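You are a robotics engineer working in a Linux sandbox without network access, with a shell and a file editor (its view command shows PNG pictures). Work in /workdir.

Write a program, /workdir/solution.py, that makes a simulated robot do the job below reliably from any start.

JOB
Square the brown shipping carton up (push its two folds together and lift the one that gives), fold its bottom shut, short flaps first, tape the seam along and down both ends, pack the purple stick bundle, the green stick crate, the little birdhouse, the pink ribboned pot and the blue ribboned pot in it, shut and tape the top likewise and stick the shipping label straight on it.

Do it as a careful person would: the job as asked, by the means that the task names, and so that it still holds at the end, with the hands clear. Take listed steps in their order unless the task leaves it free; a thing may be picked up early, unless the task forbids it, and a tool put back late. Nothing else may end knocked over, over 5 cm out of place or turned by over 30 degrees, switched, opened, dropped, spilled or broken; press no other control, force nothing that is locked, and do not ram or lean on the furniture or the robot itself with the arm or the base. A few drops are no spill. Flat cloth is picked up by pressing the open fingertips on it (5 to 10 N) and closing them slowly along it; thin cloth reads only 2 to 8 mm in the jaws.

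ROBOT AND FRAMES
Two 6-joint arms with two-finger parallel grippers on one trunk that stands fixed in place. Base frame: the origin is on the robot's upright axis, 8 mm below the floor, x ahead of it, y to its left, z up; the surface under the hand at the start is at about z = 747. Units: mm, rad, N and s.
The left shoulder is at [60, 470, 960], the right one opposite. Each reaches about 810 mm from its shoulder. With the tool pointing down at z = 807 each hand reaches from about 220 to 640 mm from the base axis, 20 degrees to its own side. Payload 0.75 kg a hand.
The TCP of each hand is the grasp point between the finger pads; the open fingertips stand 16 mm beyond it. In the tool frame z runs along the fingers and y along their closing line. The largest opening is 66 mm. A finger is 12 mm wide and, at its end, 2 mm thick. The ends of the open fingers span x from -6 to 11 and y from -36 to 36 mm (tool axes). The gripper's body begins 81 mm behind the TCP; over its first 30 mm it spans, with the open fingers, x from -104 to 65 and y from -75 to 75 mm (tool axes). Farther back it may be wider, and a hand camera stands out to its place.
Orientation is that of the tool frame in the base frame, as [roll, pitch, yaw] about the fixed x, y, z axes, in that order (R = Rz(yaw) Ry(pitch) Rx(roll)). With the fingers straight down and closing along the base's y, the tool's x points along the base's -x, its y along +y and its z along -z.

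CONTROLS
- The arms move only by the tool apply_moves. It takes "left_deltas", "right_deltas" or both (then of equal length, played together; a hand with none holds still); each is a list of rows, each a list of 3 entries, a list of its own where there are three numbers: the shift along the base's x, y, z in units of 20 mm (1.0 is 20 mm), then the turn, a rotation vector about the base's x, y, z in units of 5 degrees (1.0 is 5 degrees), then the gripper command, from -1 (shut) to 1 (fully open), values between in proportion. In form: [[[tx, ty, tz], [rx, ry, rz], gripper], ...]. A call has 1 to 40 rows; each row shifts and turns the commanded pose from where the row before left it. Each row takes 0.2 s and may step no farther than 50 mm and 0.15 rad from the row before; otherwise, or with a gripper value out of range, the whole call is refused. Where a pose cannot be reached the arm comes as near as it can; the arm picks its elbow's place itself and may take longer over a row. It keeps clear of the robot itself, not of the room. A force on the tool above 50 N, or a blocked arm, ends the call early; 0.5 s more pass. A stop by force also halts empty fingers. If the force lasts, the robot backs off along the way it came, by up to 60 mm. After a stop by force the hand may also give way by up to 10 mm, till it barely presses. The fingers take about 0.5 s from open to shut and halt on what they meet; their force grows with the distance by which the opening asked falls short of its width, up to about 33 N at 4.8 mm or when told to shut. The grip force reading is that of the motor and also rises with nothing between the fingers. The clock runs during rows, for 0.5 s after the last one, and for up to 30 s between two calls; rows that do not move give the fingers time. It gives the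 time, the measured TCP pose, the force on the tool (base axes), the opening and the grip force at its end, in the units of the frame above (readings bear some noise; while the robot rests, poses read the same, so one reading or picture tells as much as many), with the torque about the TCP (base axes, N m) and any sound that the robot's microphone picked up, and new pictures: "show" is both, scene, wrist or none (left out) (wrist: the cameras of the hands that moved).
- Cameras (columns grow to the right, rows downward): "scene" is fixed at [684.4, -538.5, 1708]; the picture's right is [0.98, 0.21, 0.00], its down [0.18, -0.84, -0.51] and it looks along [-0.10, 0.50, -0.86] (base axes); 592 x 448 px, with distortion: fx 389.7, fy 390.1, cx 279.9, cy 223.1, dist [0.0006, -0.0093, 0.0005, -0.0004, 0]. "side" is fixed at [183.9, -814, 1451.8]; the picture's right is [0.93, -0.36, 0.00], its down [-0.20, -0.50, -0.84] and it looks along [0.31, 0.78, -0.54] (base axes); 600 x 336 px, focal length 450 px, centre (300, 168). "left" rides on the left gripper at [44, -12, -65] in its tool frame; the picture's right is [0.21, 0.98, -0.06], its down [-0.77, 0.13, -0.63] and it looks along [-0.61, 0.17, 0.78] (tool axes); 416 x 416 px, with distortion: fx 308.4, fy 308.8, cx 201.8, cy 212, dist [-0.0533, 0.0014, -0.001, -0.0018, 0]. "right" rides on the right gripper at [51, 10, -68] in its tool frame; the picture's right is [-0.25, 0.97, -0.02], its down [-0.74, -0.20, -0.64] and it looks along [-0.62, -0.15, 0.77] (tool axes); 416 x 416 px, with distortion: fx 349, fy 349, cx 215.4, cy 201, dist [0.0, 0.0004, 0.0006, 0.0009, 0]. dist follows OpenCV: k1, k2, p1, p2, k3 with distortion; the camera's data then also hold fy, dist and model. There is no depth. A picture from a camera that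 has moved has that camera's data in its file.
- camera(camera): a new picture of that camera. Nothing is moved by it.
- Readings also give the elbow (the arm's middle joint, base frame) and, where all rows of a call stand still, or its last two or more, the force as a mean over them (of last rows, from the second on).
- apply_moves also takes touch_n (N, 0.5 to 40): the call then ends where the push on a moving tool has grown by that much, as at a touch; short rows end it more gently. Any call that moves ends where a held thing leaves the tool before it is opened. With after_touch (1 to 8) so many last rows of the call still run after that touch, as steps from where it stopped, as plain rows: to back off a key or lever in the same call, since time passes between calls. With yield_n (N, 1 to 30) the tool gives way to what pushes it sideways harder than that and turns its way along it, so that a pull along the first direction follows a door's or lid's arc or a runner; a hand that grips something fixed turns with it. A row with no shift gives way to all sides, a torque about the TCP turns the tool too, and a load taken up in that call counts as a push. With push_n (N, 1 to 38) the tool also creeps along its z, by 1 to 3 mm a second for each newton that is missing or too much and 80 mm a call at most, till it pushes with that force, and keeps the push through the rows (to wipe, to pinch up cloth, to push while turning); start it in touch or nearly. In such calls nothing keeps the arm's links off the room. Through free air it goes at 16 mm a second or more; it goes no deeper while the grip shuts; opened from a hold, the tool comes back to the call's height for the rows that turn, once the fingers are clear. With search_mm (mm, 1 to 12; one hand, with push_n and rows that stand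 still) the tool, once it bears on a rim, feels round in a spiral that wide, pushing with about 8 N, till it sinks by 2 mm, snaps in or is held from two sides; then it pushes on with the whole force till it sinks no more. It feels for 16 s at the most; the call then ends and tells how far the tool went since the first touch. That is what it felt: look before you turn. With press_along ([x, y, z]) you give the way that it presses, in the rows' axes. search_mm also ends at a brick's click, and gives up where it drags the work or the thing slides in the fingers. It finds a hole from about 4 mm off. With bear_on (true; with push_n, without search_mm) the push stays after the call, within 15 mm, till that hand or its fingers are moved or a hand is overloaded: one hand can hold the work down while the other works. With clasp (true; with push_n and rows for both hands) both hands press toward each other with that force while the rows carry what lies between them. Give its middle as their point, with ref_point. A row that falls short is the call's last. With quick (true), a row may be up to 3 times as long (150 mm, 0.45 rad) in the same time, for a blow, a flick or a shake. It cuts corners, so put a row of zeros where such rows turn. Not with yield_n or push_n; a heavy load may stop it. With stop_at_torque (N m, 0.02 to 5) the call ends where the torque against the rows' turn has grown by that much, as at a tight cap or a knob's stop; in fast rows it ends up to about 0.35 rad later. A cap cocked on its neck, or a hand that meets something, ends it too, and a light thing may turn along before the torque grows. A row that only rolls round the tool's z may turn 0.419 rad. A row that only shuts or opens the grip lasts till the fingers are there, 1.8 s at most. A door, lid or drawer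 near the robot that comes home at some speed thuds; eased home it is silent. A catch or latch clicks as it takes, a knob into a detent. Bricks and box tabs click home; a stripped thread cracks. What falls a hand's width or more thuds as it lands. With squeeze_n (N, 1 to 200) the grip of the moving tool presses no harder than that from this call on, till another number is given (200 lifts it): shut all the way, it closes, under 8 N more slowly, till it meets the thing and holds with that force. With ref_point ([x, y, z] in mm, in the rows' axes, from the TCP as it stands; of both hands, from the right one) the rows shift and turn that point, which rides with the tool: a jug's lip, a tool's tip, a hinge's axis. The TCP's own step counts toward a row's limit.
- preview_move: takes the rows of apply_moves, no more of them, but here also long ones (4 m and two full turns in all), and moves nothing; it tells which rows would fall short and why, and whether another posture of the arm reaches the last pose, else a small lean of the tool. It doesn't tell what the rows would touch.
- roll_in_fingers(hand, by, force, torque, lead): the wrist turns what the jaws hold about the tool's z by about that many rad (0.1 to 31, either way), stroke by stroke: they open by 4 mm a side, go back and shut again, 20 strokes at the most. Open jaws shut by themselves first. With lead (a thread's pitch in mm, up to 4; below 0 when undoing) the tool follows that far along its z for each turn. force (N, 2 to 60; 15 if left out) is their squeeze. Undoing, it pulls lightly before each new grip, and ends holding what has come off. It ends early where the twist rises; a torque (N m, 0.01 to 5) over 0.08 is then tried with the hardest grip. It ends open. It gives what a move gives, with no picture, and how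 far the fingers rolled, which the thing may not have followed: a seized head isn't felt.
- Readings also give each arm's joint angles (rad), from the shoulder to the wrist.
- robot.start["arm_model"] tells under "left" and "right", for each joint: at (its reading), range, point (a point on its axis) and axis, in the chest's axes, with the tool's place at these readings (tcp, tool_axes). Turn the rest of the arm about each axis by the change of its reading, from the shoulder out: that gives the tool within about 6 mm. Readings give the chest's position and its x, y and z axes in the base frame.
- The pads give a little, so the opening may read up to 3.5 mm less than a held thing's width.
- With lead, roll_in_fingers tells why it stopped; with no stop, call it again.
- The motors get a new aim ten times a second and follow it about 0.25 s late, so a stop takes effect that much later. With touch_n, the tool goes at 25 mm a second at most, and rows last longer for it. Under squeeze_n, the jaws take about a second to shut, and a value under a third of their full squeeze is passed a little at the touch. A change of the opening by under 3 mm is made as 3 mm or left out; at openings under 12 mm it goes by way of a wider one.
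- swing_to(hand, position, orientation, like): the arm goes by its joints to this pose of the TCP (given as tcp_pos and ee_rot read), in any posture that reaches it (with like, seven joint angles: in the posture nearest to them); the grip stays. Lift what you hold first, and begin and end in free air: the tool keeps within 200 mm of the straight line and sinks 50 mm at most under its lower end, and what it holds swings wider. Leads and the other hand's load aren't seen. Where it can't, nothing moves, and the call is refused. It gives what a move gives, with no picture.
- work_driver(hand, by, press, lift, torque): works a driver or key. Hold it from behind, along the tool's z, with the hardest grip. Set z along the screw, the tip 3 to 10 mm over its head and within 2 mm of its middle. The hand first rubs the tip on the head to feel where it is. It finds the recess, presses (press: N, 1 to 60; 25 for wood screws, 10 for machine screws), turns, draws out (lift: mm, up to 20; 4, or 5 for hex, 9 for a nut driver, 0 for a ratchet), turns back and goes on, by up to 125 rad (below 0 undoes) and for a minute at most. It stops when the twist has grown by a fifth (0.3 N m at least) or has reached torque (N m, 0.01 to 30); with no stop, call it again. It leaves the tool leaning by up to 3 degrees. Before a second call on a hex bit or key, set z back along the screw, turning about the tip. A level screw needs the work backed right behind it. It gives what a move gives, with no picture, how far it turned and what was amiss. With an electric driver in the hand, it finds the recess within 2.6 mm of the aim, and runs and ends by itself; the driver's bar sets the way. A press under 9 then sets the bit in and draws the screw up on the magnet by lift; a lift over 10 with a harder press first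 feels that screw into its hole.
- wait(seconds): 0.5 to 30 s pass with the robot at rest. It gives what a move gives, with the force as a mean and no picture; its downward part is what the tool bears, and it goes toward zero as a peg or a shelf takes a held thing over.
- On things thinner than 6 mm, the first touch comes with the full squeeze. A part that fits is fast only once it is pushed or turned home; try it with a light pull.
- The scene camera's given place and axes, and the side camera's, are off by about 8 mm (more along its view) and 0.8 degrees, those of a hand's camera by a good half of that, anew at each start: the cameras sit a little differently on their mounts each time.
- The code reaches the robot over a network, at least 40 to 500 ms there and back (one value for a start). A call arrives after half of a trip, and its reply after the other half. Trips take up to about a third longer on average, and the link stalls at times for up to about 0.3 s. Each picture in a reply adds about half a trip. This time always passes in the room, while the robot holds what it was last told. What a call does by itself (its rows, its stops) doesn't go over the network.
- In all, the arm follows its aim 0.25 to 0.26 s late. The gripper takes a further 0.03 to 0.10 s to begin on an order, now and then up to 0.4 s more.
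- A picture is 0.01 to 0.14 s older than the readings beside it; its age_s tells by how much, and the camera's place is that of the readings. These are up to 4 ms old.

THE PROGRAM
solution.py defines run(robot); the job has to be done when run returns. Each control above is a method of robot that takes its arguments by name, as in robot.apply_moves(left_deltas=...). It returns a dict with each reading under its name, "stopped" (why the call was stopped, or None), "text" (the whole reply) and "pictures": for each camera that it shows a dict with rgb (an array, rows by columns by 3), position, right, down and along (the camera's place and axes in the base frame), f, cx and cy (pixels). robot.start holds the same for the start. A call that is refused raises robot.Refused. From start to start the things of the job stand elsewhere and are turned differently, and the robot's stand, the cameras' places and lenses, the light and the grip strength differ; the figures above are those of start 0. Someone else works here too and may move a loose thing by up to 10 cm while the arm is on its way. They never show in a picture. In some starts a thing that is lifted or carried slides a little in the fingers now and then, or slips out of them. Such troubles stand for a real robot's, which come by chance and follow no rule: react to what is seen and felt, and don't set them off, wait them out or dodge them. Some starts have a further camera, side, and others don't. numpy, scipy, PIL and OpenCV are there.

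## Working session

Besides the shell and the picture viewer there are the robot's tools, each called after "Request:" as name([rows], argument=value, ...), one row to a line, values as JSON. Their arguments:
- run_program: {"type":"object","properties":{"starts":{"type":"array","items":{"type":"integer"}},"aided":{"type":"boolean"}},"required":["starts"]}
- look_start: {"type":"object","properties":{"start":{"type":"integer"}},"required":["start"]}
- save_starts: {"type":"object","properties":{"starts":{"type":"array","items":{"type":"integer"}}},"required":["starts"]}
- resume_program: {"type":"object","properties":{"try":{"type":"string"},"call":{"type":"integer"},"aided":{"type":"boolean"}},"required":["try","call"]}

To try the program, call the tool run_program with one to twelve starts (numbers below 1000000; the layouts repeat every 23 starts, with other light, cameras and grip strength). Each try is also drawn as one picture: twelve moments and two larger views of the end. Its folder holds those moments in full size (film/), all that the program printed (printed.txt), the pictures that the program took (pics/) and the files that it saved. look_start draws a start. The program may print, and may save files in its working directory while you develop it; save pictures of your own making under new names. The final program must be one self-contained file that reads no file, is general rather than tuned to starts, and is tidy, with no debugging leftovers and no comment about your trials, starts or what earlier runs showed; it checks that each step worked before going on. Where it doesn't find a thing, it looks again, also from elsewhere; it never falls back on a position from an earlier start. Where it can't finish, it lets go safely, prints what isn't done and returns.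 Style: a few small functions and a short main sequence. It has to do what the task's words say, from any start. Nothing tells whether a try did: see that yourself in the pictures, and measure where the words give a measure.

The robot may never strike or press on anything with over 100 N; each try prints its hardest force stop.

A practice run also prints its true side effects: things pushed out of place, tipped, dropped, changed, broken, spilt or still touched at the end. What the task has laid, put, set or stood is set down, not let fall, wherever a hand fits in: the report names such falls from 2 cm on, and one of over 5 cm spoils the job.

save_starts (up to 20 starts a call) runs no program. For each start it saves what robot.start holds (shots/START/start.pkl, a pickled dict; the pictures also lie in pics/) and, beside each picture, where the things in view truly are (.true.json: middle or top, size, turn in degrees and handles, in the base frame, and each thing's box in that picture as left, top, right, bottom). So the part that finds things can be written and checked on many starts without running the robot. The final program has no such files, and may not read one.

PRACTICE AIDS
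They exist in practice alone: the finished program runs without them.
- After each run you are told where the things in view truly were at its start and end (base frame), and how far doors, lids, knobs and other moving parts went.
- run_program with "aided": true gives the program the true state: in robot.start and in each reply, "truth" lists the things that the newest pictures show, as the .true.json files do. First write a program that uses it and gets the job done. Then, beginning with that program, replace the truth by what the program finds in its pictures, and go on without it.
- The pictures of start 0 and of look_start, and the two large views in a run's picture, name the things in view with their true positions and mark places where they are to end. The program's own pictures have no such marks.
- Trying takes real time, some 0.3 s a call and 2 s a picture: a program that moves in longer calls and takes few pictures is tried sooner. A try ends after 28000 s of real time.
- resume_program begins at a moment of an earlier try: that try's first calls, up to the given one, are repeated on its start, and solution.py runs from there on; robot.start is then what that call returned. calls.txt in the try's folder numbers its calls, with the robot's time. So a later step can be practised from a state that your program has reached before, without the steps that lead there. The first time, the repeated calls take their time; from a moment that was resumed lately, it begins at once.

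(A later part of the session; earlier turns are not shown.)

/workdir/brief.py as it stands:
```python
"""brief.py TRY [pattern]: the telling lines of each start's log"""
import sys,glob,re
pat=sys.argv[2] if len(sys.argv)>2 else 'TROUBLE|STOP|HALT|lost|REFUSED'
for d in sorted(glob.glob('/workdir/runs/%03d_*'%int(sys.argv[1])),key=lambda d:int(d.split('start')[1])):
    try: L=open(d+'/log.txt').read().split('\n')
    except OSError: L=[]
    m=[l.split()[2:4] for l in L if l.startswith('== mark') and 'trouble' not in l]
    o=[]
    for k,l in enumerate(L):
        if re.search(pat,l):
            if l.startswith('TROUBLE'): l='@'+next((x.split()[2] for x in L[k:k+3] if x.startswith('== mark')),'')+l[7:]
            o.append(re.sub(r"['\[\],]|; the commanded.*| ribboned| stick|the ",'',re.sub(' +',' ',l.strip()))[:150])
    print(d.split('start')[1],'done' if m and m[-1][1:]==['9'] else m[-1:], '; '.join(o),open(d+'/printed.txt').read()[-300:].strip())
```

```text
truly, at the start (base frame, mm): brown shipping carton middle [468.0, 18.0, 741.0], turned -109.0 degrees; purple stick bundle middle [356.0, 221.0, 751.0], turned -153.0 degrees; brown shipping carton inside top [426.0, 33.0, 827.0], turned -109.0 degrees; green stick crate middle [577.0, 159.0, 755.0], turned 60.0 degrees; little birdhouse middle [522.0, 293.0, 770.0], turned -19.0 degrees; pink ribboned pot middle [514.0, 184.0, 769.0], turned -129.0 degrees; blue ribboned pot middle [291.0, 123.0, 769.0], turned -174.0 degrees; shipping label middle [684.0, -391.0, 814.0], turned -89.0 degrees; brown shipping carton back bottom flap middle [323.0, -111.0, 751.0], turned to 0.0 degrees (shut 90.0, open 0.0); brown shipping carton right bottom flap middle [315.0, -145.0, 744.0], turned to -0.0 degrees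 (shut 90.0, open 0.0); brown shipping carton back wall middle [411.0, -142.0, 751.0], turned to 178.0 degrees (shut 90.0, open 0.0); brown shipping carton right wall middle [400.0, -176.0, 744.0], turned to 2.0 degrees (shut 90.0, open 0.0); brown shipping carton front bottom flap middle [379.0, 49.0, 741.0], turned to 0.0 degrees (shut 90.0, open 0.0); brown shipping carton left bottom flap middle [395.0, 81.0, 748.0], turned to 0.0 degrees (shut 90.0, open 0.0); brown shipping carton back top flap middle [500.0, -174.0, 751.0], turned to 0.0 degrees (shut 90.0, open 0.0); brown shipping carton left wall middle [480.0, 51.0, 748.0], turned to 2.0 degrees (shut 90.0, open 0.0)
truly, at the end (base frame, mm): brown shipping carton middle [448.0, 23.0, 791.0], turned -39.0 degrees; purple stick bundle middle [430.0, -86.0, 758.0], turned -54.0 degrees; brown shipping carton inside top [394.0, -45.0, 747.0], turned -39.0 degrees; green stick crate middle [325.0, -14.0, 762.0], turned -25.0 degrees; little birdhouse middle [403.0, 13.0, 776.0], turned 52.0 degrees; pink ribboned pot middle [475.0, -61.0, 777.0], turned -83.0 degrees; blue ribboned pot middle [358.0, -76.0, 775.0], turned -151.0 degrees; shipping label middle [684.0, -391.0, 814.0], turned -89.0 degrees; brown shipping carton left top flap middle [334.0, 4.0, 838.0], turned to 90.0 degrees (shut 90.0, open 0.0); brown shipping carton front top flap middle [421.0, -11.0, 842.0], turned to 90.3 degrees (shut 90.0, open 0.0); brown shipping carton back top flap middle [369.0, -81.0, 842.0], turned to 90.3 degrees (shut 90.0, open 0.0); brown shipping carton left wall middle [300.0, 30.0, 791.0], turned to 89.2 degrees (shut 90.0, open 0.0); brown shipping carton left bottom flap middle [334.0, 4.0, 744.0],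 turned to 89.7 degrees (shut 90.0, open 0.0); brown shipping carton back wall middle [342.0, -114.0, 791.0], turned to 90.8 degrees (shut 90.0, open 0.0); brown shipping carton front bottom flap middle [421.0, -11.0, 741.0], turned to 90.0 degrees (shut 90.0, open 0.0); brown shipping carton back bottom flap middle [369.0, -81.0, 741.0], turned to 90.0 degrees (shut 90.0, open 0.0)
truly, parts that move: brown shipping carton back bottom flap turns from 90 (shut) to 0 (open) degrees: 0 at the start, -4.1 to 90.3 on the way, 90 at the end; brown shipping carton right bottom flap turns from 90 (shut) to 0 (open) degrees: -0 at the start, -0.4 to 96.6 on the way, 89.7 at the end; brown shipping carton back wall turns from 90 (shut) to 0 (open) degrees: 178 at the start, 90.8 to 178 on the way, 90.8 at the end; brown shipping carton right wall turns from 90 (shut) to 0 (open) degrees: 2 at the start, 2 to 89.2 on the way, 89.2 at the end; brown shipping carton front bottom flap turns from 90 (shut) to 0 (open) degrees: 0 at the start, 0 to 90.3 on the way, 90 at the end; brown shipping carton left bottom flap turns from 90 (shut) to 0 (open) degrees: 0 at the start, -0.2 to 98.6 on the way, 89.7 at the end; brown shipping carton back top flap turns from 90 (shut) to 0 (open) degrees: 0 at the start, -81.5 to 90.3 on the way, 90.3 at the end; brown shipping carton left wall turns from 90 (shut) to 0 (open) degrees: 2 at the start, 2 to 89.2 on the way, 89.2 at the end

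start 101: the program ran to its end; ended at 1180 s after 593 calls; force stops 10, the hardest at 50 N; side effects: pc carton back bottom is still touched; pc gun is still touched; picture: runs/149_start101/film.png
truly, at the start (base frame, mm): brown shipping carton middle [428.0, -75.0, 740.0], turned -80.0 degrees; purple stick bundle middle [654.0, -129.0, 750.0], turned 3.0 degrees; brown shipping carton inside top [384.0, -83.0, 827.0], turned -80.0 degrees; green stick crate middle [449.0, 122.0, 754.0], turned -139.0 degrees; little birdhouse middle [482.0, 278.0, 769.0], turned -1.0 degrees; pink ribboned pot middle [349.0, 119.0, 769.0], turned 18.0 degrees; blue ribboned pot middle [621.0, 177.0, 769.0], turned -132.0 degrees; shipping label middle [717.0, -431.0, 814.0], turned -98.0 degrees; brown shipping carton left bottom flap middle [334.0, -57.0, 747.0], turned to 0.0 degrees (shut 90.0, open 0.0); orange satin reel middle [502.0, -736.0, 746.0], turned -87.0 degrees; ribbon post middle [503.0, -842.0, 792.0], turned -87.0 degrees; teal satin reel middle [516.0, -656.0, 746.0], turned -127.0 degrees; brown shipping carton left wall middle [422.0, -41.0, 747.0], turned to 2.0 degrees (shut 90.0, open 0.0); brown shipping carton front bottom flap middle [336.0, -92.0, 740.0], turned to 0.0 degrees (shut 90.0, open 0.0); brown shipping carton left top flap middle [511.0, -25.0, 747.0], turned to 0.0 degrees (shut 90.0, open 0.0); brown shipping carton front top flap middle [521.0, -59.0, 740.0], turned to 0.0 degrees (shut 90.0, open 0.0)
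truly, at the end (base frame, mm): purple stick bundle middle [673.0, -176.0, 750.0], turned 19.0 degrees; brown shipping carton inside top [392.0, -29.0, 919.0], turned -50.0 degrees; green stick crate middle [445.0, 190.0, 754.0], turned -139.0 degrees; little birdhouse middle [482.0, 278.0, 769.0], turned -1.0 degrees; pink ribboned pot middle [302.0, 176.0, 769.0], turned 18.0 degrees; blue ribboned pot middle [621.0, 177.0, 769.0], turned -132.0 degrees; shipping label middle [717.0, -431.0, 814.0], turned -98.0 degrees; brown shipping carton back bottom flap middle [428.0, -4.0, 925.0], turned to 90.3 degrees (shut 90.0, open 0.0); red tape gun middle [229.0, 169.0, 971.0], turned -52.0 degrees; brown shipping carton left bottom flap middle [341.0, 29.0, 922.0], turned to 90.0 degrees (shut 90.0, open 0.0); brown shipping carton back wall middle [461.0, 24.0, 875.0], turned to 91.5 degrees (shut 90.0, open 0.0); brown shipping carton front bottom flap middle [358.0, -57.0, 925.0], turned to 90.3 degrees (shut 90.0, open 0.0); brown shipping carton left wall middle [314.0, 63.0, 875.0], turned to 88.5 degrees (shut 90.0, open 0.0); brown shipping carton right bottom flap middle [445.0, -90.0, 922.0], turned to 90.0 degrees (shut 90.0, open 0.0); brown shipping carton back top flap middle [461.0, 24.0, 781.0], turned to 0.1 degrees (shut 90.0, open 0.0); brown shipping carton left top flap middle [314.0, 63.0, 785.0], turned to 0.0 degrees (shut 90.0, open 0.0)
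truly, parts that move: brown shipping carton left bottom flap turns from 90 (shut) to 0 (open) degrees: 0 at the start, -0.3 to 99.2 on the way, 90 at the end; brown shipping carton left wall turns from 90 (shut) to 0 (open) degrees: 2 at the start, 2 to 88.5 on the way, 88.5 at the end; brown shipping carton front bottom flap turns from 90 (shut) to 0 (open) degrees: 0 at the start, 0 to 90.3 on the way, 90.3 at the end; brown shipping carton left top flap turns from 90 (shut) to 0 (open) degrees: 0 at the start, 0 to 0 on the way, 0 at the end; brown shipping carton front top flap turns from 90 (shut) to 0 (open) degrees: 0 at the start, 0 to 2.7 on the way, 1.5 at the end; brown shipping carton back bottom flap turns from 90 (shut) to 0 (open) degrees: 0 at the start, -3.5 to 90.3 on the way, 90.3 at the end; brown shipping carton back wall turns from 90 (shut) to 0 (open) degrees: 178 at the start, 91.5 to 178 on the way, 91.5 at the end; brown shipping carton back top flap turns from 90 (shut) to 0 (open) degrees: 0 at the start, -1.3 to 2 on the way, 0.1 at the end

start 102: the program ran to its end; ended at 946 s after 442 calls; force stops 10, the hardest at 50 N; side effects: pc carton back bottom is still touched; pc gun is still touched; picture: runs/149_start102/film.png
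truly, at the start (base frame, mm): brown shipping carton middle [439.0, 58.0, 747.0], turned -91.0 degrees; purple stick bundle middle [347.0, 356.0, 757.0], turned 67.0 degrees; brown shipping carton inside top [395.0, 59.0, 833.0], turned -91.0 degrees; green stick crate middle [499.0, 278.0, 761.0], turned -31.0 degrees; little birdhouse middle [406.0, 254.0, 776.0], turned 35.0 degrees; pink ribboned pot middle [663.0, 344.0, 775.0], turned 87.0 degrees; blue ribboned pot middle [325.0, 216.0, 775.0], turned -178.0 degrees; shipping label middle [692.0, -323.0, 820.0], turned -94.0 degrees; brown shipping carton back bottom flap middle [342.0, -110.0, 756.0], turned to 0.0 degrees (shut 90.0, open 0.0); brown shipping carton front bottom flap middle [345.0, 60.0, 747.0], turned to 0.0 degrees (shut 90.0, open 0.0); brown shipping carton left bottom flap middle [350.0, 95.0, 753.0], turned to 0.0 degrees (shut 90.0, open 0.0); brown shipping carton right bottom flap middle [345.0, -145.0, 750.0], turned to -0.0 degrees (shut 90.0, open 0.0); brown shipping carton left wall middle [440.0, 94.0, 753.0], turned to 2.0 degrees (shut 90.0, open 0.0); brown shipping carton back wall middle [436.0, -111.0, 756.0], turned to 178.0 degrees (shut 90.0, open 0.0); brown shipping carton right wall middle [435.0, -147.0, 750.0], turned to 2.0 degrees (shut 90.0, open 0.0); brown shipping carton left top flap middle [530.0, 92.0, 753.0], turned to 0.0 degrees (shut 90.0, open 0.0)
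truly, at the end (base frame, mm): brown shipping carton middle [322.0, -90.0, 881.0], turned -49.0 degrees; purple stick bundle middle [347.0, 356.0, 757.0], turned 67.0 degrees; brown shipping carton inside top [388.0, -33.0, 926.0], turned -49.0 degrees; green stick crate middle [499.0, 278.0, 761.0], turned -31.0 degrees; little birdhouse middle [406.0, 254.0, 776.0], turned 35.0 degrees; pink ribboned pot middle [663.0, 344.0, 775.0], turned 87.0 degrees; blue ribboned pot middle [325.0, 216.0, 775.0], turned -178.0 degrees; shipping label middle [692.0, -323.0, 820.0], turned -94.0 degrees; brown shipping carton back bottom flap middle [424.0, -9.0, 932.0], turned to 90.3 degrees (shut 90.0, open 0.0); red tape gun middle [227.0, 166.0, 977.0], turned -52.0 degrees; brown shipping carton left bottom flap middle [337.0, 23.0, 928.0], turned to 90.0 degrees (shut 90.0, open 0.0); brown shipping carton back wall middle [457.0, 19.0, 881.0], turned to 92.0 degrees (shut 90.0, open 0.0); brown shipping carton left wall middle [310.0, 57.0, 881.0], turned to 88.0 degrees (shut 90.0, open 0.0); brown shipping carton front bottom flap middle [355.0, -62.0, 932.0], turned to 90.2 degrees (shut 90.0, open 0.0); brown shipping carton right bottom flap middle [442.0, -94.0, 928.0], turned to 90.0 degrees (shut 90.0, open 0.0); brown shipping carton back top flap middle [458.0, 20.0, 787.0], turned to -1.7 degrees (shut 90.0, open 0.0)
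truly, parts that move: brown shipping carton back bottom flap turns from 90 (shut) to 0 (open) degrees: 0 at the start, -3.7 to 90.3 on the way, 90.3 at the end; brown shipping carton front bottom flap turns from 90 (shut) to 0 (open) degrees: 0 at the start, 0 to 90.3 on the way, 90.2 at the end; brown shipping carton left bottom flap turns from 90 (shut) to 0 (open) degrees: 0 at the start, -0.5 to 101.4 on the way, 90 at the end; brown shipping carton right bottom flap turns from 90 (shut) to 0 (open) degrees: -0 at the start, -0 to 99.5 on the way, 90 at the end; brown shipping carton left wall turns from 90 (shut) to 0 (open) degrees: 2 at the start, 2 to 88.8 on the way, 88 at the end; brown shipping carton back wall turns from 90 (shut) to 0 (open) degrees: 178 at the start, 91.2 to 178 on the way, 92 at the end; brown shipping carton right wall turns from 90 (shut) to 0 (open) degrees: 2 at the start, 2 to 88.8 on the way, 88 at the end; brown shipping carton left top flap turns from 90 (shut) to 0 (open) degrees: 0 at the start, 0 to 0 on the way, 0 at the end

start 103: the program ran to its end; ended at 2569 s after 1103 calls; force stops 0; side effects: none; picture: runs/149_start103/film.png
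truly, at the start (base frame, mm): brown shipping carton middle [464.0, 150.0, 738.0], turned -89.0 degrees; purple stick bundle middle [642.0, 385.0, 748.0], turned 125.0 degrees; brown shipping carton inside top [420.0, 150.0, 825.0], turned -89.0 degrees; green stick crate middle [304.0, 442.0, 752.0], turned -94.0 degrees; little birdhouse middle [466.0, 471.0, 767.0], turned -131.0 degrees; pink ribboned pot middle [507.0, 379.0, 767.0], turned -117.0 degrees; blue ribboned pot middle [675.0, 169.0, 767.0], turned -46.0 degrees; shipping label middle [673.0, -260.0, 811.0], turned -89.0 degrees; brown shipping carton back bottom flap middle [374.0, -21.0, 748.0], turned to 0.0 degrees (shut 90.0, open 0.0); brown shipping carton right bottom flap middle [379.0, -56.0, 741.0], turned to -0.0 degrees (shut 90.0, open 0.0); brown shipping carton front bottom flap middle [370.0, 148.0, 738.0], turned to 0.0 degrees (shut 90.0, open 0.0); brown shipping carton left bottom flap middle [374.0, 184.0, 745.0], turned to 0.0 degrees (shut 90.0, open 0.0); brown shipping carton back wall middle [468.0, -19.0, 748.0], turned to 178.0 degrees (shut 90.0, open 0.0); brown shipping carton right wall middle [468.0, -55.0, 741.0], turned to 2.0 degrees (shut 90.0, open 0.0); brown shipping carton left wall middle [463.0, 186.0, 745.0], turned to 2.0 degrees (shut 90.0, open 0.0); brown shipping carton back top flap middle [562.0, -17.0, 748.0], turned to 0.0 degrees (shut 90.0, open 0.0)
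truly, at the end (base frame, mm): brown shipping carton middle [451.0, 117.0, 789.0], turned -45.0 degrees; purple stick bundle middle [358.0, 82.0, 755.0], turned 134.0 degrees; brown shipping carton inside top [390.0, 56.0, 744.0], turned -45.0 degrees; little birdhouse middle [315.0, 56.0, 774.0], turned 43.0 degrees; blue ribboned pot middle [408.0, 102.0, 772.0], turned 4.0 degrees; shipping label middle [355.0, 34.0, 841.0], turned 44.0 degrees; teal satin reel middle [465.0, -467.0, 744.0], turned -89.0 degrees; orange satin reel middle [472.0, -545.0, 744.0], turned -89.0 degrees; brown shipping carton left top flap middle [335.0, 112.0, 835.0], turned to 89.9 degrees (shut 90.0, open 0.0); red tape gun middle [433.0, -261.0, 765.0], turned 48.0 degrees; brown shipping carton left wall middle [305.0, 142.0, 789.0], turned to 89.4 degrees (shut 90.0, open 0.0); brown shipping carton front top flap middle [421.0, 86.0, 839.0], turned to 90.1 degrees (shut 90.0, open 0.0); ribbon post middle [469.0, -650.0, 790.0], turned -89.0 degrees
truly, parts that move: brown shipping carton back bottom flap turns from 90 (shut) to 0 (open) degrees: 0 at the start, -4.2 to 90.3 on the way, 90 at the end; brown shipping carton right bottom flap turns from 90 (shut) to 0 (open) degrees: -0 at the start, -0 to 102.5 on the way, 89.7 at the end; brown shipping carton front bottom flap turns from 90 (shut) to 0 (open) degrees: 0 at the start, 0 to 90.3 on the way, 90 at the end; brown shipping carton left bottom flap turns from 90 (shut) to 0 (open) degrees: 0 at the start, 0 to 99.6 on the way, 89.7 at the end; brown shipping carton back wall turns from 90 (shut) to 0 (open) degrees: 178 at the start, 90.4 to 178 on the way, 90.6 at the end; brown shipping carton right wall turns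 from 90 (shut) to 0 (open) degrees: 2 at the start, 2 to 89.5 on the way, 89.4 at the end; brown shipping carton left wall turns from 90 (shut) to 0 (open) degrees: 2 at the start, 2 to 89.6 on the way, 89.4 at the end; brown shipping carton back top flap turns from 90 (shut) to 0 (open) degrees: 0 at the start, -84.3 to 90.3 on the way, 90.2 at the end

start 107: the program ran to its end; ended at 1752 s after 770 calls; force stops 0; side effects: none; picture: runs/149_start107/film.png
truly, at the start (base frame, mm): brown shipping carton middle [430.0, 166.0, 739.0], turned -83.0 degrees; purple stick bundle middle [391.0, 466.0, 749.0], turned -142.0 degrees; brown shipping carton inside top [385.0, 161.0, 825.0], turned -83.0 degrees; green stick crate middle [623.0, 100.0, 753.0], turned -50.0 degrees; little birdhouse middle [326.0, 334.0, 768.0], turned 167.0 degrees; pink ribboned pot middle [628.0, 271.0, 767.0], turned -175.0 degrees; blue ribboned pot middle [523.0, 345.0, 767.0], turned 66.0 degrees; shipping label middle [676.0, -223.0, 812.0], turned -83.0 degrees; ribbon post middle [510.0, -630.0, 791.0], turned -83.0 degrees; orange satin reel middle [517.0, -542.0, 745.0], turned -124.0 degrees; teal satin reel middle [446.0, -472.0, 745.0], turned -117.0 degrees; brown shipping carton left bottom flap middle [336.0, 191.0, 746.0], turned to 0.0 degrees (shut 90.0, open 0.0); brown shipping carton left wall middle [426.0, 201.0, 746.0], turned to 2.0 degrees (shut 90.0, open 0.0); stick tray middle [701.0, -516.0, 749.0], turned -81.0 degrees; brown shipping carton front bottom flap middle [336.0, 156.0, 739.0], turned to 0.0 degrees (shut 90.0, open 0.0); brown shipping carton left top flap middle [515.0, 212.0, 746.0], turned to 0.0 degrees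 (shut 90.0, open 0.0)
truly, at the end (base frame, mm): brown shipping carton middle [320.0, -88.0, 873.0], turned -47.0 degrees; purple stick bundle middle [391.0, 466.0, 749.0], turned -142.0 degrees; brown shipping carton inside top [384.0, -29.0, 918.0], turned -47.0 degrees; green stick crate middle [623.0, 100.0, 753.0], turned -50.0 degrees; little birdhouse middle [326.0, 334.0, 768.0], turned 167.0 degrees; pink ribboned pot middle [628.0, 271.0, 767.0], turned -175.0 degrees; blue ribboned pot middle [523.0, 345.0, 767.0], turned 66.0 degrees; shipping label middle [676.0, -223.0, 812.0], turned -83.0 degrees; teal satin reel middle [446.0, -472.0, 745.0], turned -117.0 degrees; brown shipping carton right bottom flap middle [441.0, -88.0, 920.0], turned to 90.0 degrees (shut 90.0, open 0.0); brown shipping carton front bottom flap middle [352.0, -58.0, 924.0], turned to 90.2 degrees (shut 90.0, open 0.0); brown shipping carton right wall middle [469.0, -121.0, 873.0], turned to 87.8 degrees (shut 90.0, open 0.0); orange satin reel middle [517.0, -542.0, 745.0], turned -124.0 degrees; brown shipping carton left wall middle [304.0, 58.0, 873.0], turned to 87.8 degrees (shut 90.0, open 0.0); red tape gun middle [501.0, -259.0, 766.0], turned -8.0 degrees; brown shipping carton left bottom flap middle [332.0, 26.0, 920.0], turned to 89.9 degrees (shut 90.0, open 0.0)
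truly, parts that move: brown shipping carton left bottom flap turns from 90 (shut) to 0 (open) degrees: 0 at the start, -0.8 to 94.8 on the way, 89.9 at the end; brown shipping carton left wall turns from 90 (shut) to 0 (open) degrees: 2 at the start, 2 to 89.1 on the way, 87.8 at the end; brown shipping carton front bottom flap turns from 90 (shut) to 0 (open) degrees: 0 at the start, 0 to 90.3 on the way, 90.2 at the end; brown shipping carton left top flap turns from 90 (shut) to 0 (open) degrees: 0 at the start, 0 to 0 on the way, 0 at the end; brown shipping carton front top flap turns from 90 (shut) to 0 (open) degrees: 0 at the start, -0.3 to 3.8 on the way, 0.2 at the end; brown shipping carton back wall turns from 90 (shut) to 0 (open) degrees: 178 at the start, 90.9 to 178 on the way, 92.2 at the end; brown shipping carton back bottom flap turns from 90 (shut) to 0 (open) degrees: 0 at the start, -4.5 to 90.3 on the way, 90.2 at the end; brown shipping carton right wall turns from 90 (shut) to 0 (open) degrees: 2 at the start, 2 to 89.1 on the way, 87.8 at the end

start 108: the program ran to its end; ended at 2532 s after 1285 calls; force stops 0; side effects: none; picture: runs/149_start108/film.png
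truly, at the start (base frame, mm): brown shipping carton middle [384.0, 20.0, 739.0], turned -96.0 degrees; purple stick bundle middle [402.0, 236.0, 749.0], turned 18.0 degrees; brown shipping carton inside top [339.0, 25.0, 826.0], turned -96.0 degrees; green stick crate middle [511.0, 323.0, 753.0], turned 30.0 degrees; little birdhouse middle [654.0, 341.0, 768.0], turned 2.0 degrees; pink ribboned pot middle [608.0, 270.0, 768.0], turned 102.0 degrees; blue ribboned pot middle [604.0, 122.0, 768.0], turned -81.0 degrees; shipping label middle [721.0, -366.0, 812.0], turned -83.0 degrees; brown shipping carton back bottom flap middle [272.0, -138.0, 749.0], turned to 0.0 degrees (shut 90.0, open 0.0); brown shipping carton back wall middle [365.0, -149.0, 749.0], turned to 178.0 degrees (shut 90.0, open 0.0); brown shipping carton front bottom flap middle [290.0, 30.0, 739.0], turned to 0.0 degrees (shut 90.0, open 0.0); brown shipping carton right bottom flap middle [272.0, -174.0, 742.0], turned to -0.0 degrees (shut 90.0, open 0.0); brown shipping carton left bottom flap middle [298.0, 65.0, 746.0], turned to 0.0 degrees (shut 90.0, open 0.0); brown shipping carton right wall middle [361.0, -184.0, 742.0], turned to 2.0 degrees (shut 90.0, open 0.0); brown shipping carton left wall middle [388.0, 55.0, 746.0], turned to 2.0 degrees (shut 90.0, open 0.0); brown shipping carton back top flap middle [458.0, -159.0, 749.0], turned to 0.0 degrees (shut 90.0, open 0.0)
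truly, at the end (base frame, mm): brown shipping carton middle [442.0, 23.0, 790.0], turned -41.0 degrees; purple stick bundle middle [359.0, -39.0, 755.0], turned -129.0 degrees; brown shipping carton inside top [385.0, -42.0, 745.0], turned -41.0 degrees; green stick crate middle [416.0, -104.0, 760.0], turned -70.0 degrees; little birdhouse middle [325.0, 10.0, 775.0], turned 139.0 degrees; pink ribboned pot middle [475.0, -68.0, 775.0], turned 95.0 degrees; blue ribboned pot middle [432.0, -7.0, 771.0], turned -21.0 degrees; shipping label middle [358.0, -66.0, 842.0], turned 50.0 degrees; red tape gun middle [428.0, -371.0, 766.0], turned 22.0 degrees; teal satin reel middle [394.0, -588.0, 745.0], turned -94.0 degrees; orange satin reel middle [394.0, -666.0, 745.0], turned -94.0 degrees; brown shipping carton back top flap middle [360.0, -79.0, 840.0], turned to 90.1 degrees (shut 90.0, open 0.0); brown shipping carton back wall middle [332.0, -111.0, 790.0], turned to 91.6 degrees (shut 90.0, open 0.0); brown shipping carton right top flap middle [446.0, -96.0, 836.0], turned to 89.9 degrees (shut 90.0, open 0.0)
truly, parts that move: brown shipping carton back bottom flap turns from 90 (shut) to 0 (open) degrees: 0 at the start, -4.7 to 90.3 on the way, 90 at the end; brown shipping carton back wall turns from 90 (shut) to 0 (open) degrees: 178 at the start, 91.5 to 178 on the way, 91.6 at the end; brown shipping carton front bottom flap turns from 90 (shut) to 0 (open) degrees: 0 at the start, -1.4 to 90.3 on the way, 90 at the end; brown shipping carton right bottom flap turns from 90 (shut) to 0 (open) degrees: -0 at the start, -0 to 95.1 on the way, 89.7 at the end; brown shipping carton left bottom flap turns from 90 (shut) to 0 (open) degrees: 0 at the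 start, 0 to 98.1 on the way, 89.7 at the end; brown shipping carton right wall turns from 90 (shut) to 0 (open) degrees: 2 at the start, 2 to 88.5 on the way, 88.4 at the end; brown shipping carton left wall turns from 90 (shut) to 0 (open) degrees: 2 at the start, 2 to 88.5 on the way, 88.4 at the end; brown shipping carton back top flap turns from 90 (shut) to 0 (open) degrees: 0 at the start, -81.6 to 90.3 on the way, 90.1 at the end
```

```bash
cd /workdir && python3 brief.py 149 'TROUBLE|HALT|lost|STOP.*force' | cut -c1-220
```

```text
82 done @385 tape gun finds no room on table seal9 tape_seam123 put_back70 
93 done  
95 [['377', '3']] !! STOP call 402 stopped in row 4 (right hand): force on tool passed its limit at 50 N (readings are from after the; @403 stopped in row 4 (right hand): force on tool passed its limit at 50 N (readings 
97 done @1015 a finger has met tape gun run_tape104 take_gun37 pick_up107 close_in95 expect23 
98 done @717 goods find no room in carton pack92 stowage63; @759 goods find no room in carton pack92 stowage63 
99 done  
100 [['964', '6']] @187 a finger has met green crate make_room104 <genexpr>104 put_aside81 pick_up107 close_in95 expect23; lost at 106 98 -10; @276 pink pot slipped from fingers make_room104 <genexpr>104 put_aside83 set_
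101 [['388', '3']] !! STOP call 493 stopped in row 2 (right hand): force on tool passed its limit at 50 N (readings are from after the; @494 stopped in row 2 (right hand): force on tool passed its limit at 50 N (readings
102 [['249', '3']] !! STOP call 344 stopped in row 2 (right hand): force on tool passed its limit at 50 N (readings are from after the; @345 stopped in row 2 (right hand): force on tool passed its limit at 50 N (readings
103 done  
107 [['298', '3']] @421 tape gun finds no room on table seal9 tape_seam123 put_back70; @529 tape gun finds no room on table seal9 tape_seam123 put_back70; @637 tape gun finds no room on table seal9 tape_seam123 put_back7
108 done @1071 tape does not cover seam and both ends seal9 tape_seam125 expect23 
```

```bash
cd /workdir && cat src/i_tape.py src/m_main.py
```

```text
# ---------------------------------------------------------------- taping

ROLLER = vec(140, -50, 0)
SWING = 4.5  # degrees by which the gun has swung for each mm by which the jaws are pried open
# The roller's place along the seam and above the lid, the gun's tilt, and its push along the seam and upward.
UP_FIRST_END = [(-185, 30, -42), (-175, -41, -42), (-150, -41, -42), *[(-136, -41, -42, 7.5)] * 2, (-136, 0, -42, 8.5)]
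ONTO_LID = [(-136, 12, -38, 3), (-133, 29, -32), (-111, 28, -30), (-111, 15, -30, 0, -1), (-109, 15, -28, 0, -6),
            (-50, 15, 0, 2, -7)]
TO_MIDDLE = [(15, 15, 0, 2, -7)]
TO_LAST_END = [(70, 15, 15, 2, -7), (116, 15, 40, 2, -6), (130, 15, 48, 2), (147, 13, 55, 2)]
DOWN_LAST_END = [(147, -5, 96), (136, -6, 96, -7.5), (136, -42, 78, -8.5)]
TEARING_OFF = [(150, -28, 52), (155, 30, 30), (160, 85, 20)]
RETURNING = [(60, 90, 10), (-100, 90, -15)]


def rolling(rig, rows, tilting=1.0):
    """Steps that lead the gun's roller in the plane of the seam; it tapes toward the left wall."""
    def step(along, height, tilt, forward=0, upward=0):
        R = turn(X, -min(tilt * tilting, 78)) @ axes(-X, x=-Z)
        gun = rig.carton.pose @ placed(ROLLER, vec(2, along, LID + height), R)
        return Step(gun @ rig.right.hold, None, rig.carton.pose.R @ vec(0, forward, upward))

    return [step(*row) for row in rows]


def along_wall(rig, rows):
    """The way along an end wall with the gun as level as there is room for; so it pries the jaws open least."""
    ways = (rolling(rig, rows, tilting) for tilting in np.arange(1, 0.5, -0.03))
    return rig.choose(rig.right, ways, ("carton", "other arm", *rig.packed), 10, -60)


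def take_gun(rig):
    """Picks the gun up and brings it to the first end of the seam."""
    right = rig.right
    pick_up(rig, right, "tape gun", [GUN_GRIP])
    expect(right.width < 22.7, "the tape gun sits askew in the fingers")
    hoist(rig, right)
    rig.travel({right: [along_wall(rig, UP_FIRST_END), rolling(rig, ONTO_LID + TO_LAST_END), along_wall(rig, DOWN_LAST_END)]})


def sight_gun(rig):
    """Notes how far the gun has sagged sideways in the fingers; the hand on the seam sees the tape on its roller."""
    right, view = rig.right, snap(rig, rig.left);left_shot(rig,view)
    spots = (right.pose @ GUN_GRIP.inv)(ROLLER + grid((-6, 0, 6), (-6, 0, 6), range(-68, 68))).reshape(9, -1, 3)
    tint = np.log(view.sample(view.rgb, spots).mean(0) + 4) @ (1, 0, -1)
    match = np.convolve(tint, np.repeat((-2, 1, -2), (12, 48, 12)) / 48, "valid")
    sag = (match.argmax() - 32) * (match.max() > 0.25);log('   sag',sag,'%.2f'%match.max())
    right.hold = GUN_GRIP @ Pose(R=spin(-Y * sag / GUN_GRIP.inv(ROLLER)[0]))
    right.contact = right.hold.inv(ROLLER)


def steady(rig, spot, heading):
    """Has the left hand bear on a spot of the lid, unless it is about there already."""
    left, box = rig.left, rig.carton.pose
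    if np.linalg.norm(left.goal(TIP) - box(spot)) > 45:
        ways = (pressing(box(spot), OPEN, 20, box.yaw + heading + more, GRIPPING_SLANT, -1) for more in (0, 15, 30))
        way = rig.choose(left, ways, ("carton", "other arm"))
        rig.go(left, left.goal, left.goal + Z * 35, speed=60)
        rig.travel({left: way})
        rig.go(left, way[0], speed=60)
    rig.go(left, Step(left.aim, None, Z * min(left.force[2], -20)))


def lead_gun(rig, step, push=1):
    """Pressed on a wall, the gun swings and pries the jaws open; the hand turns it back, without pushing harder."""
    right, force = rig.right, step.force * push
    swing = SWING * np.clip(right.width - right.gripped_width, 0, 2) * np.sign(right.force @ rig.carton.pose.R[:, 1] + 1)
    lag = step.to.R @ (turn(Z, -swing) @ right.contact - right.contact)
    goal = step.to @ Pose(R=turn(Z, swing)) + force * (force @ lag) / max(force @ force, 1)
    braced(rig, right, Step(goal, None, force), speed=35)


def lay_tape(rig, way):
    """Rolls the gun along a way, and presses harder at its end until tape is heard coming off the roll."""
    rig.heard.clear()
    for steps, push in ((way, 1), (way[-1:], 1.25), (way[-1:], 1.5)):
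        for step in steps:
            lead_gun(rig, step, push)
        log('   roller',ints(rig.carton.pose.inv(rig.right.pose(rig.right.contact))-Z*LID),'%.1f'%(rig.right.width-rig.right.gripped_width))
        if any("rip" in sounds for sounds in rig.heard):
            return
    raise Trouble("no tape comes off the roll")


def tape_tints(views, box):
    """At spots along the seam and down both ends: how much redder the seam looks than the card beside it."""
    spots = [Pose((0, along, LID)) for along in range(-108, 109, 12)]
    spots += [Pose((0, end * (HALF_LENGTH + 2), LID - down), turn(X, -90 * end)) for end in (-1, 1) for down in (8, 19, 30)]
    patches = np.array([grid(x + np.arange(-8, 9, 2), range(-5, 6), (0,)) for x in (-12, 12, -40, 40)])
    tints = np.zeros(len(spots))
    for (k, spot), view in product(enumerate(box.pose @ spot for spot in spots), views):
        if unit(view.pose.p - spot.p) @ spot.R[:, 2] > 0.25:
            clear = view.sample(evidence(view, "brown pale red"), spot(patches)).min(1) > 0.5
            tint = np.log(view.sample(view.rgb, spot(patches)).mean(1) + 1) @ (1, -1, 0)
            tints[k] = max(tints[k], *(tint[:2] - tint[2:]) * clear[:2] * clear[2:])
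    return tints


def run_tape(rig):
    """Tapes up one end, along the seam that the left hand holds shut, and down the other end."""
    steady(rig, (0, 62, LID), 90)
    take_gun(rig)
    sight_gun(rig);gun_in_hand(rig)
    up, down = along_wall(rig, UP_FIRST_END), along_wall(rig, DOWN_LAST_END)
    for way in (up[:-1], up[-1:], rolling(rig, ONTO_LID), rolling(rig, TO_MIDDLE)):
        lay_tape(rig, way)
    steady(rig, (62, 45, LID), 0)
    for way in (rolling(rig, TO_LAST_END), down[:-1]):
        lay_tape(rig, way)
    lead_gun(rig, down[-1]);log('   roller',ints(rig.carton.pose.inv(rig.right.pose(rig.right.contact))-Z*LID),'%.1f'%(rig.right.width-rig.right.gripped_width))
    braced(rig, rig.right, rolling(rig, TEARING_OFF), speed=35);gun_in_hand(rig)
    rig.go(rig.right, rolling(rig, RETURNING))


def tape_seam(rig, space):
    """Tapes the seam, puts the gun back clear of a space and makes sure that the tape is all there."""
    left, right = rig.arms
    persist(rig, run_tape, [right])
    rig.go(left, left.goal, left.goal + Z * 60)
    park(rig, left)
    put_back(rig, right, rig.gun_home, space)
    views = see_shut(rig, rig.arms);log('tints',ints(tape_tints(views, rig.carton)[[0,9,18,19,20,21,22]]*100) if views[0] else '')
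    expect(tape_tints(views, rig.carton).min() > 0.05, "the tape does not cover the seam and both ends")


# ---------------------------------------------------------------- the job

def seal(rig):
    """Shuts and tapes the upper end of the carton; flaps that some tape holds shut are only taped anew."""
    if rig.carton.upper.min() < 75:
        fold_shut(rig)
    tape_seam(rig, rig.carton.bulk()[0].filling() if rig.packed else turning_space(rig, rig.carton.pose))


def tidy_up(rig):
    """Takes the hands away; if the carton has kept the gun from its own place, that is seen to first."""
    box = rig.carton
    if apart(rig.things["tape gun"], rig.gun_home) > 35:
        if clearance(box.bulk()[0].filling(), solids("tape gun", rig.gun_home)) < 20:
            rig.bound_for = box.but(pose=box.pose + Y * 110)
            way = drawing(rig, rig.left, Z * LID, box.pose, rig.bound_for.pose)
            reach_carton(rig, {rig.left: way})
            rig.go(rig.left, way, speed=50)
            see_carton(rig, rig.bound_for, rig.arms)
        pick_up(rig, rig.right, "tape gun", holds("tape gun", 0)[1:])
        hoist(rig, rig.right)
        set_down(rig, rig.right, rig.gun_home)
    park(rig, *rig.arms)


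JOB = [("finding the things", take_stock), ("making room", make_room), ("squaring the carton", square_up),
       ("standing it up", stand_up), ("shutting and taping its bottom", seal), ("turning it over", turn_over),
       ("packing it", pack), ("shutting and taping its top", seal), ("sticking the label on", stick_label),
       ("putting the gun back", tidy_up)]


def let_go(rig, arms):
    """Puts back what these hands hold and takes them clear of everything."""
    for arm in arms:
        with suppress(Trouble):
            if arm.held not in rig.things:
                arm.unload()
                rig.go(arm, Step(arm.aim, min(arm.width + 15, OPEN)), None)
            braced(rig, arm, arm.goal @ Pose(-Z * 30) + Z * 70, speed=60)
    for arm in reversed(arms):
        with suppress(Trouble):
            if arm.held:
                set_down(rig, arm, rig.things[arm.held])
            park(rig, arm)


def persist(rig, step, arms, tries=4):
    """Does a step; after a mishap these hands get clear, find the carton anew and try again."""
    for attempt in range(1, tries + 1):
        try:
            expect(not any(arm.held for arm in arms), "a hand could not put its load down")
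            if attempt > 1 and rig.carton:
                see_carton(rig, rig.carton, arms, (rig.carton.shear != 0, 1, 1, 1, 1), [rig.bound_for])
            return step(rig)
        except Trouble:
            trouble_log(rig)
            let_go(rig, arms)
            if attempt == tries:
                raise


def run(robot):
    rig = Rig(robot)
    for k, (_, step) in enumerate(JOB):
        try:
            persist(rig, step, rig.arms)
        except Trouble as trouble:
            print(f"Stopped, as {trouble}. Not done: {', '.join(what for what, _ in JOB[k:])}.")
            return
    print("The carton is packed, taped and labelled.")
```

```bash
cd /workdir && for s in 95 100 101 102 107; do echo "=== $s"; grep -n "TROUBLE\|HALT\|STOP\|lost" runs/149_start$s/log.txt | cut -c1-260; done
```

```text
=== 95
58:!! STOP call 402 stopped in row 4 (right hand): the force on the tool passed its limit at 50 N (the readings are from after the
59:TROUBLE stopped in row 4 (right hand): the force on the tool passed its limit at 50 N (the readings are from after the stop); the commanded pose is now the measured one ['seal8', 'fold_shut133', 'go68', 'move55', 'play33', 'expect23']
71:TROUBLE the fingers missed a short flap ['seal8', 'fold_shut127', 'tuck_in114', 'expect23']
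80:TROUBLE the fingers missed a short flap ['seal8', 'fold_shut127', 'tuck_in114', 'expect23']
90:TROUBLE the fingers missed a short flap ['seal8', 'fold_shut127', 'tuck_in114', 'expect23']
92:HALT Trouble('the fingers missed a short flap') [16, 6, 121, 56, 8, 127, 114, 23]
=== 100
17:TROUBLE a finger has met the green stick crate ['make_room104', '<genexpr>104', 'put_aside81', 'pick_up107', 'close_in95', 'expect23']
35:!! STOP call 275 stopped in row 2 (left hand): the held thing left the tool; the commanded pose is now the measured one
36:lost at [106 98 -10]
37:TROUBLE the pink ribboned pot slipped from the fingers ['make_room104', '<genexpr>104', 'put_aside83', 'set_down152', 'lower140', 'go68', 'move55', 'play36', 'lose45']
70:!! STOP call 419 stopped in row 31 (left hand): the held thing left the tool; the commanded pose is now the measured one
203:TROUBLE the tape does not cover the seam and both ends ['seal9', 'tape_seam125', 'expect23']
239:TROUBLE the tape does not cover the seam and both ends ['seal9', 'tape_seam125', 'expect23']
254:TROUBLE no tape comes off the roll ['run_tape108', 'lay_tape84']
257:!! STOP call 1360 stopped in row 13 (right hand): the held thing left the tool; the commanded pose is now the measured one
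258:lost at [-1 -3 26]
265:TROUBLE the tape gun is not to be seen ['run_tape104', 'take_gun37', 'pick_up105', 'approach42', '<genexpr>42', 'see197']
267:HALT Halt() [16, 6, 121, 56, 9, 120, 58, 137]
=== 101
63:!! STOP call 416 stopped in row 3 (left hand): the held thing left the tool; the commanded pose is now the measured one
84:!! STOP call 493 stopped in row 2 (right hand): the force on the tool passed its limit at 50 N (the readings are from after the
86:TROUBLE stopped in row 2 (right hand): the force on the tool passed its limit at 50 N (the readings are from after the stop); the commanded pose is now the measured one ['run_tape111', 'lay_tape80', 'lead_gun72', 'braced32', 'move55', 'play33', 'expect23']
88:!! STOP call 495 stopped in row 5 (right hand): the force on the tool passed its limit at 50 N (the readings are from after the
89:!! STOP call 496 stopped in row 5 (right hand): the force on the tool passed its limit at 50 N (the readings are from after the
90:TROUBLE a hand could not put its load down ['expect23']
92:!! STOP call 498 stopped in row 4 (right hand): the force on the tool passed its limit at 50 N (the readings are from after the
93:!! STOP call 499 stopped in row 5 (right hand): the force on the tool passed its limit at 50 N (the readings are from after the
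94:TROUBLE a hand could not put its load down ['expect23']
96:!! STOP call 501 stopped in row 5 (right hand): the force on the tool passed its limit at 50 N (the readings are from after the
97:!! STOP call 502 stopped in row 5 (right hand): the force on the tool passed its limit at 50 N (the readings are from after the
98:TROUBLE a hand could not put its load down ['expect23']
100:!! STOP call 504 stopped in row 5 (right hand): the force on the tool passed its limit at 50 N (the readings are from after the
101:!! STOP call 505 stopped in row 5 (right hand): the force on the tool passed its limit at 50 N (the readings are from after the
102:TROUBLE a hand could not put its load down ['seal9', 'tape_seam120', 'persist53', 'expect23']
128:!! STOP call 592 stopped in row 1 (right hand): the force on the tool passed its limit at 50 N (the readings are from after the
129:TROUBLE stopped in row 1 (right hand): the force on the tool passed its limit at 50 N (the readings are from after the stop); the commanded pose is now the measured one ['run_tape112', 'lead_gun72', 'braced32', 'move55', 'play33', 'expect23']
131:HALT Halt() [16, 6, 121, 56, 9, 120, 58, 137]
=== 102
38:!! STOP call 267 stopped in row 33 (left hand): the held thing left the tool; the commanded pose is now the measured one
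59:!! STOP call 344 stopped in row 2 (right hand): the force on the tool passed its limit at 50 N (the readings are from after the
61:TROUBLE stopped in row 2 (right hand): the force on the tool passed its limit at 50 N (the readings are from after the stop); the commanded pose is now the measured one ['run_tape111', 'lay_tape80', 'lead_gun72', 'braced32', 'move55', 'play33', 'expect23']
63:!! STOP call 346 stopped in row 4 (right hand): the force on the tool passed its limit at 50 N (the readings are from after the
64:!! STOP call 347 stopped in row 5 (right hand): the force on the tool passed its limit at 50 N (the readings are from after the
65:TROUBLE a hand could not put its load down ['expect23']
67:!! STOP call 349 stopped in row 4 (right hand): the force on the tool passed its limit at 50 N (the readings are from after the
68:!! STOP call 350 stopped in row 5 (right hand): the force on the tool passed its limit at 50 N (the readings are from after the
69:TROUBLE a hand could not put its load down ['expect23']
71:!! STOP call 352 stopped in row 4 (right hand): the force on the tool passed its limit at 50 N (the readings are from after the
72:!! STOP call 353 stopped in row 5 (right hand): the force on the tool passed its limit at 50 N (the readings are from after the
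73:TROUBLE a hand could not put its load down ['expect23']
75:!! STOP call 355 stopped in row 4 (right hand): the force on the tool passed its limit at 50 N (the readings are from after the
76:!! STOP call 356 stopped in row 5 (right hand): the force on the tool passed its limit at 50 N (the readings are from after the
77:TROUBLE a hand could not put its load down ['seal9', 'tape_seam120', 'persist53', 'expect23']
102:!! STOP call 441 stopped in row 2 (right hand): the force on the tool passed its limit at 50 N (the readings are from after the
104:TROUBLE stopped in row 2 (right hand): the force on the tool passed its limit at 50 N (the readings are from after the stop); the commanded pose is now the measured one ['run_tape111', 'lay_tape80', 'lead_gun72', 'braced32', 'move55', 'play33', 'expect23']
106:HALT Halt() [16, 6, 121, 56, 9, 120, 58, 137]
=== 107
43:!! STOP call 327 stopped in row 30 (left hand): the held thing left the tool; the commanded pose is now the measured one
44:!! STOP call 336 stopped in row 2 (left hand): the held thing left the tool; the commanded pose is now the measured one
72:TROUBLE the tape gun finds no room on the table ['seal9', 'tape_seam123', 'put_back70']
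101:TROUBLE the tape gun finds no room on the table ['seal9', 'tape_seam123', 'put_back70']
131:TROUBLE the tape gun finds no room on the table ['seal9', 'tape_seam123', 'put_back70']
161:TROUBLE the tape gun finds no room on the table ['seal9', 'tape_seam123', 'put_back70']
164:HALT Trouble('the tape gun finds no room on the table') [16, 6, 121, 56, 9, 123, 70]
```

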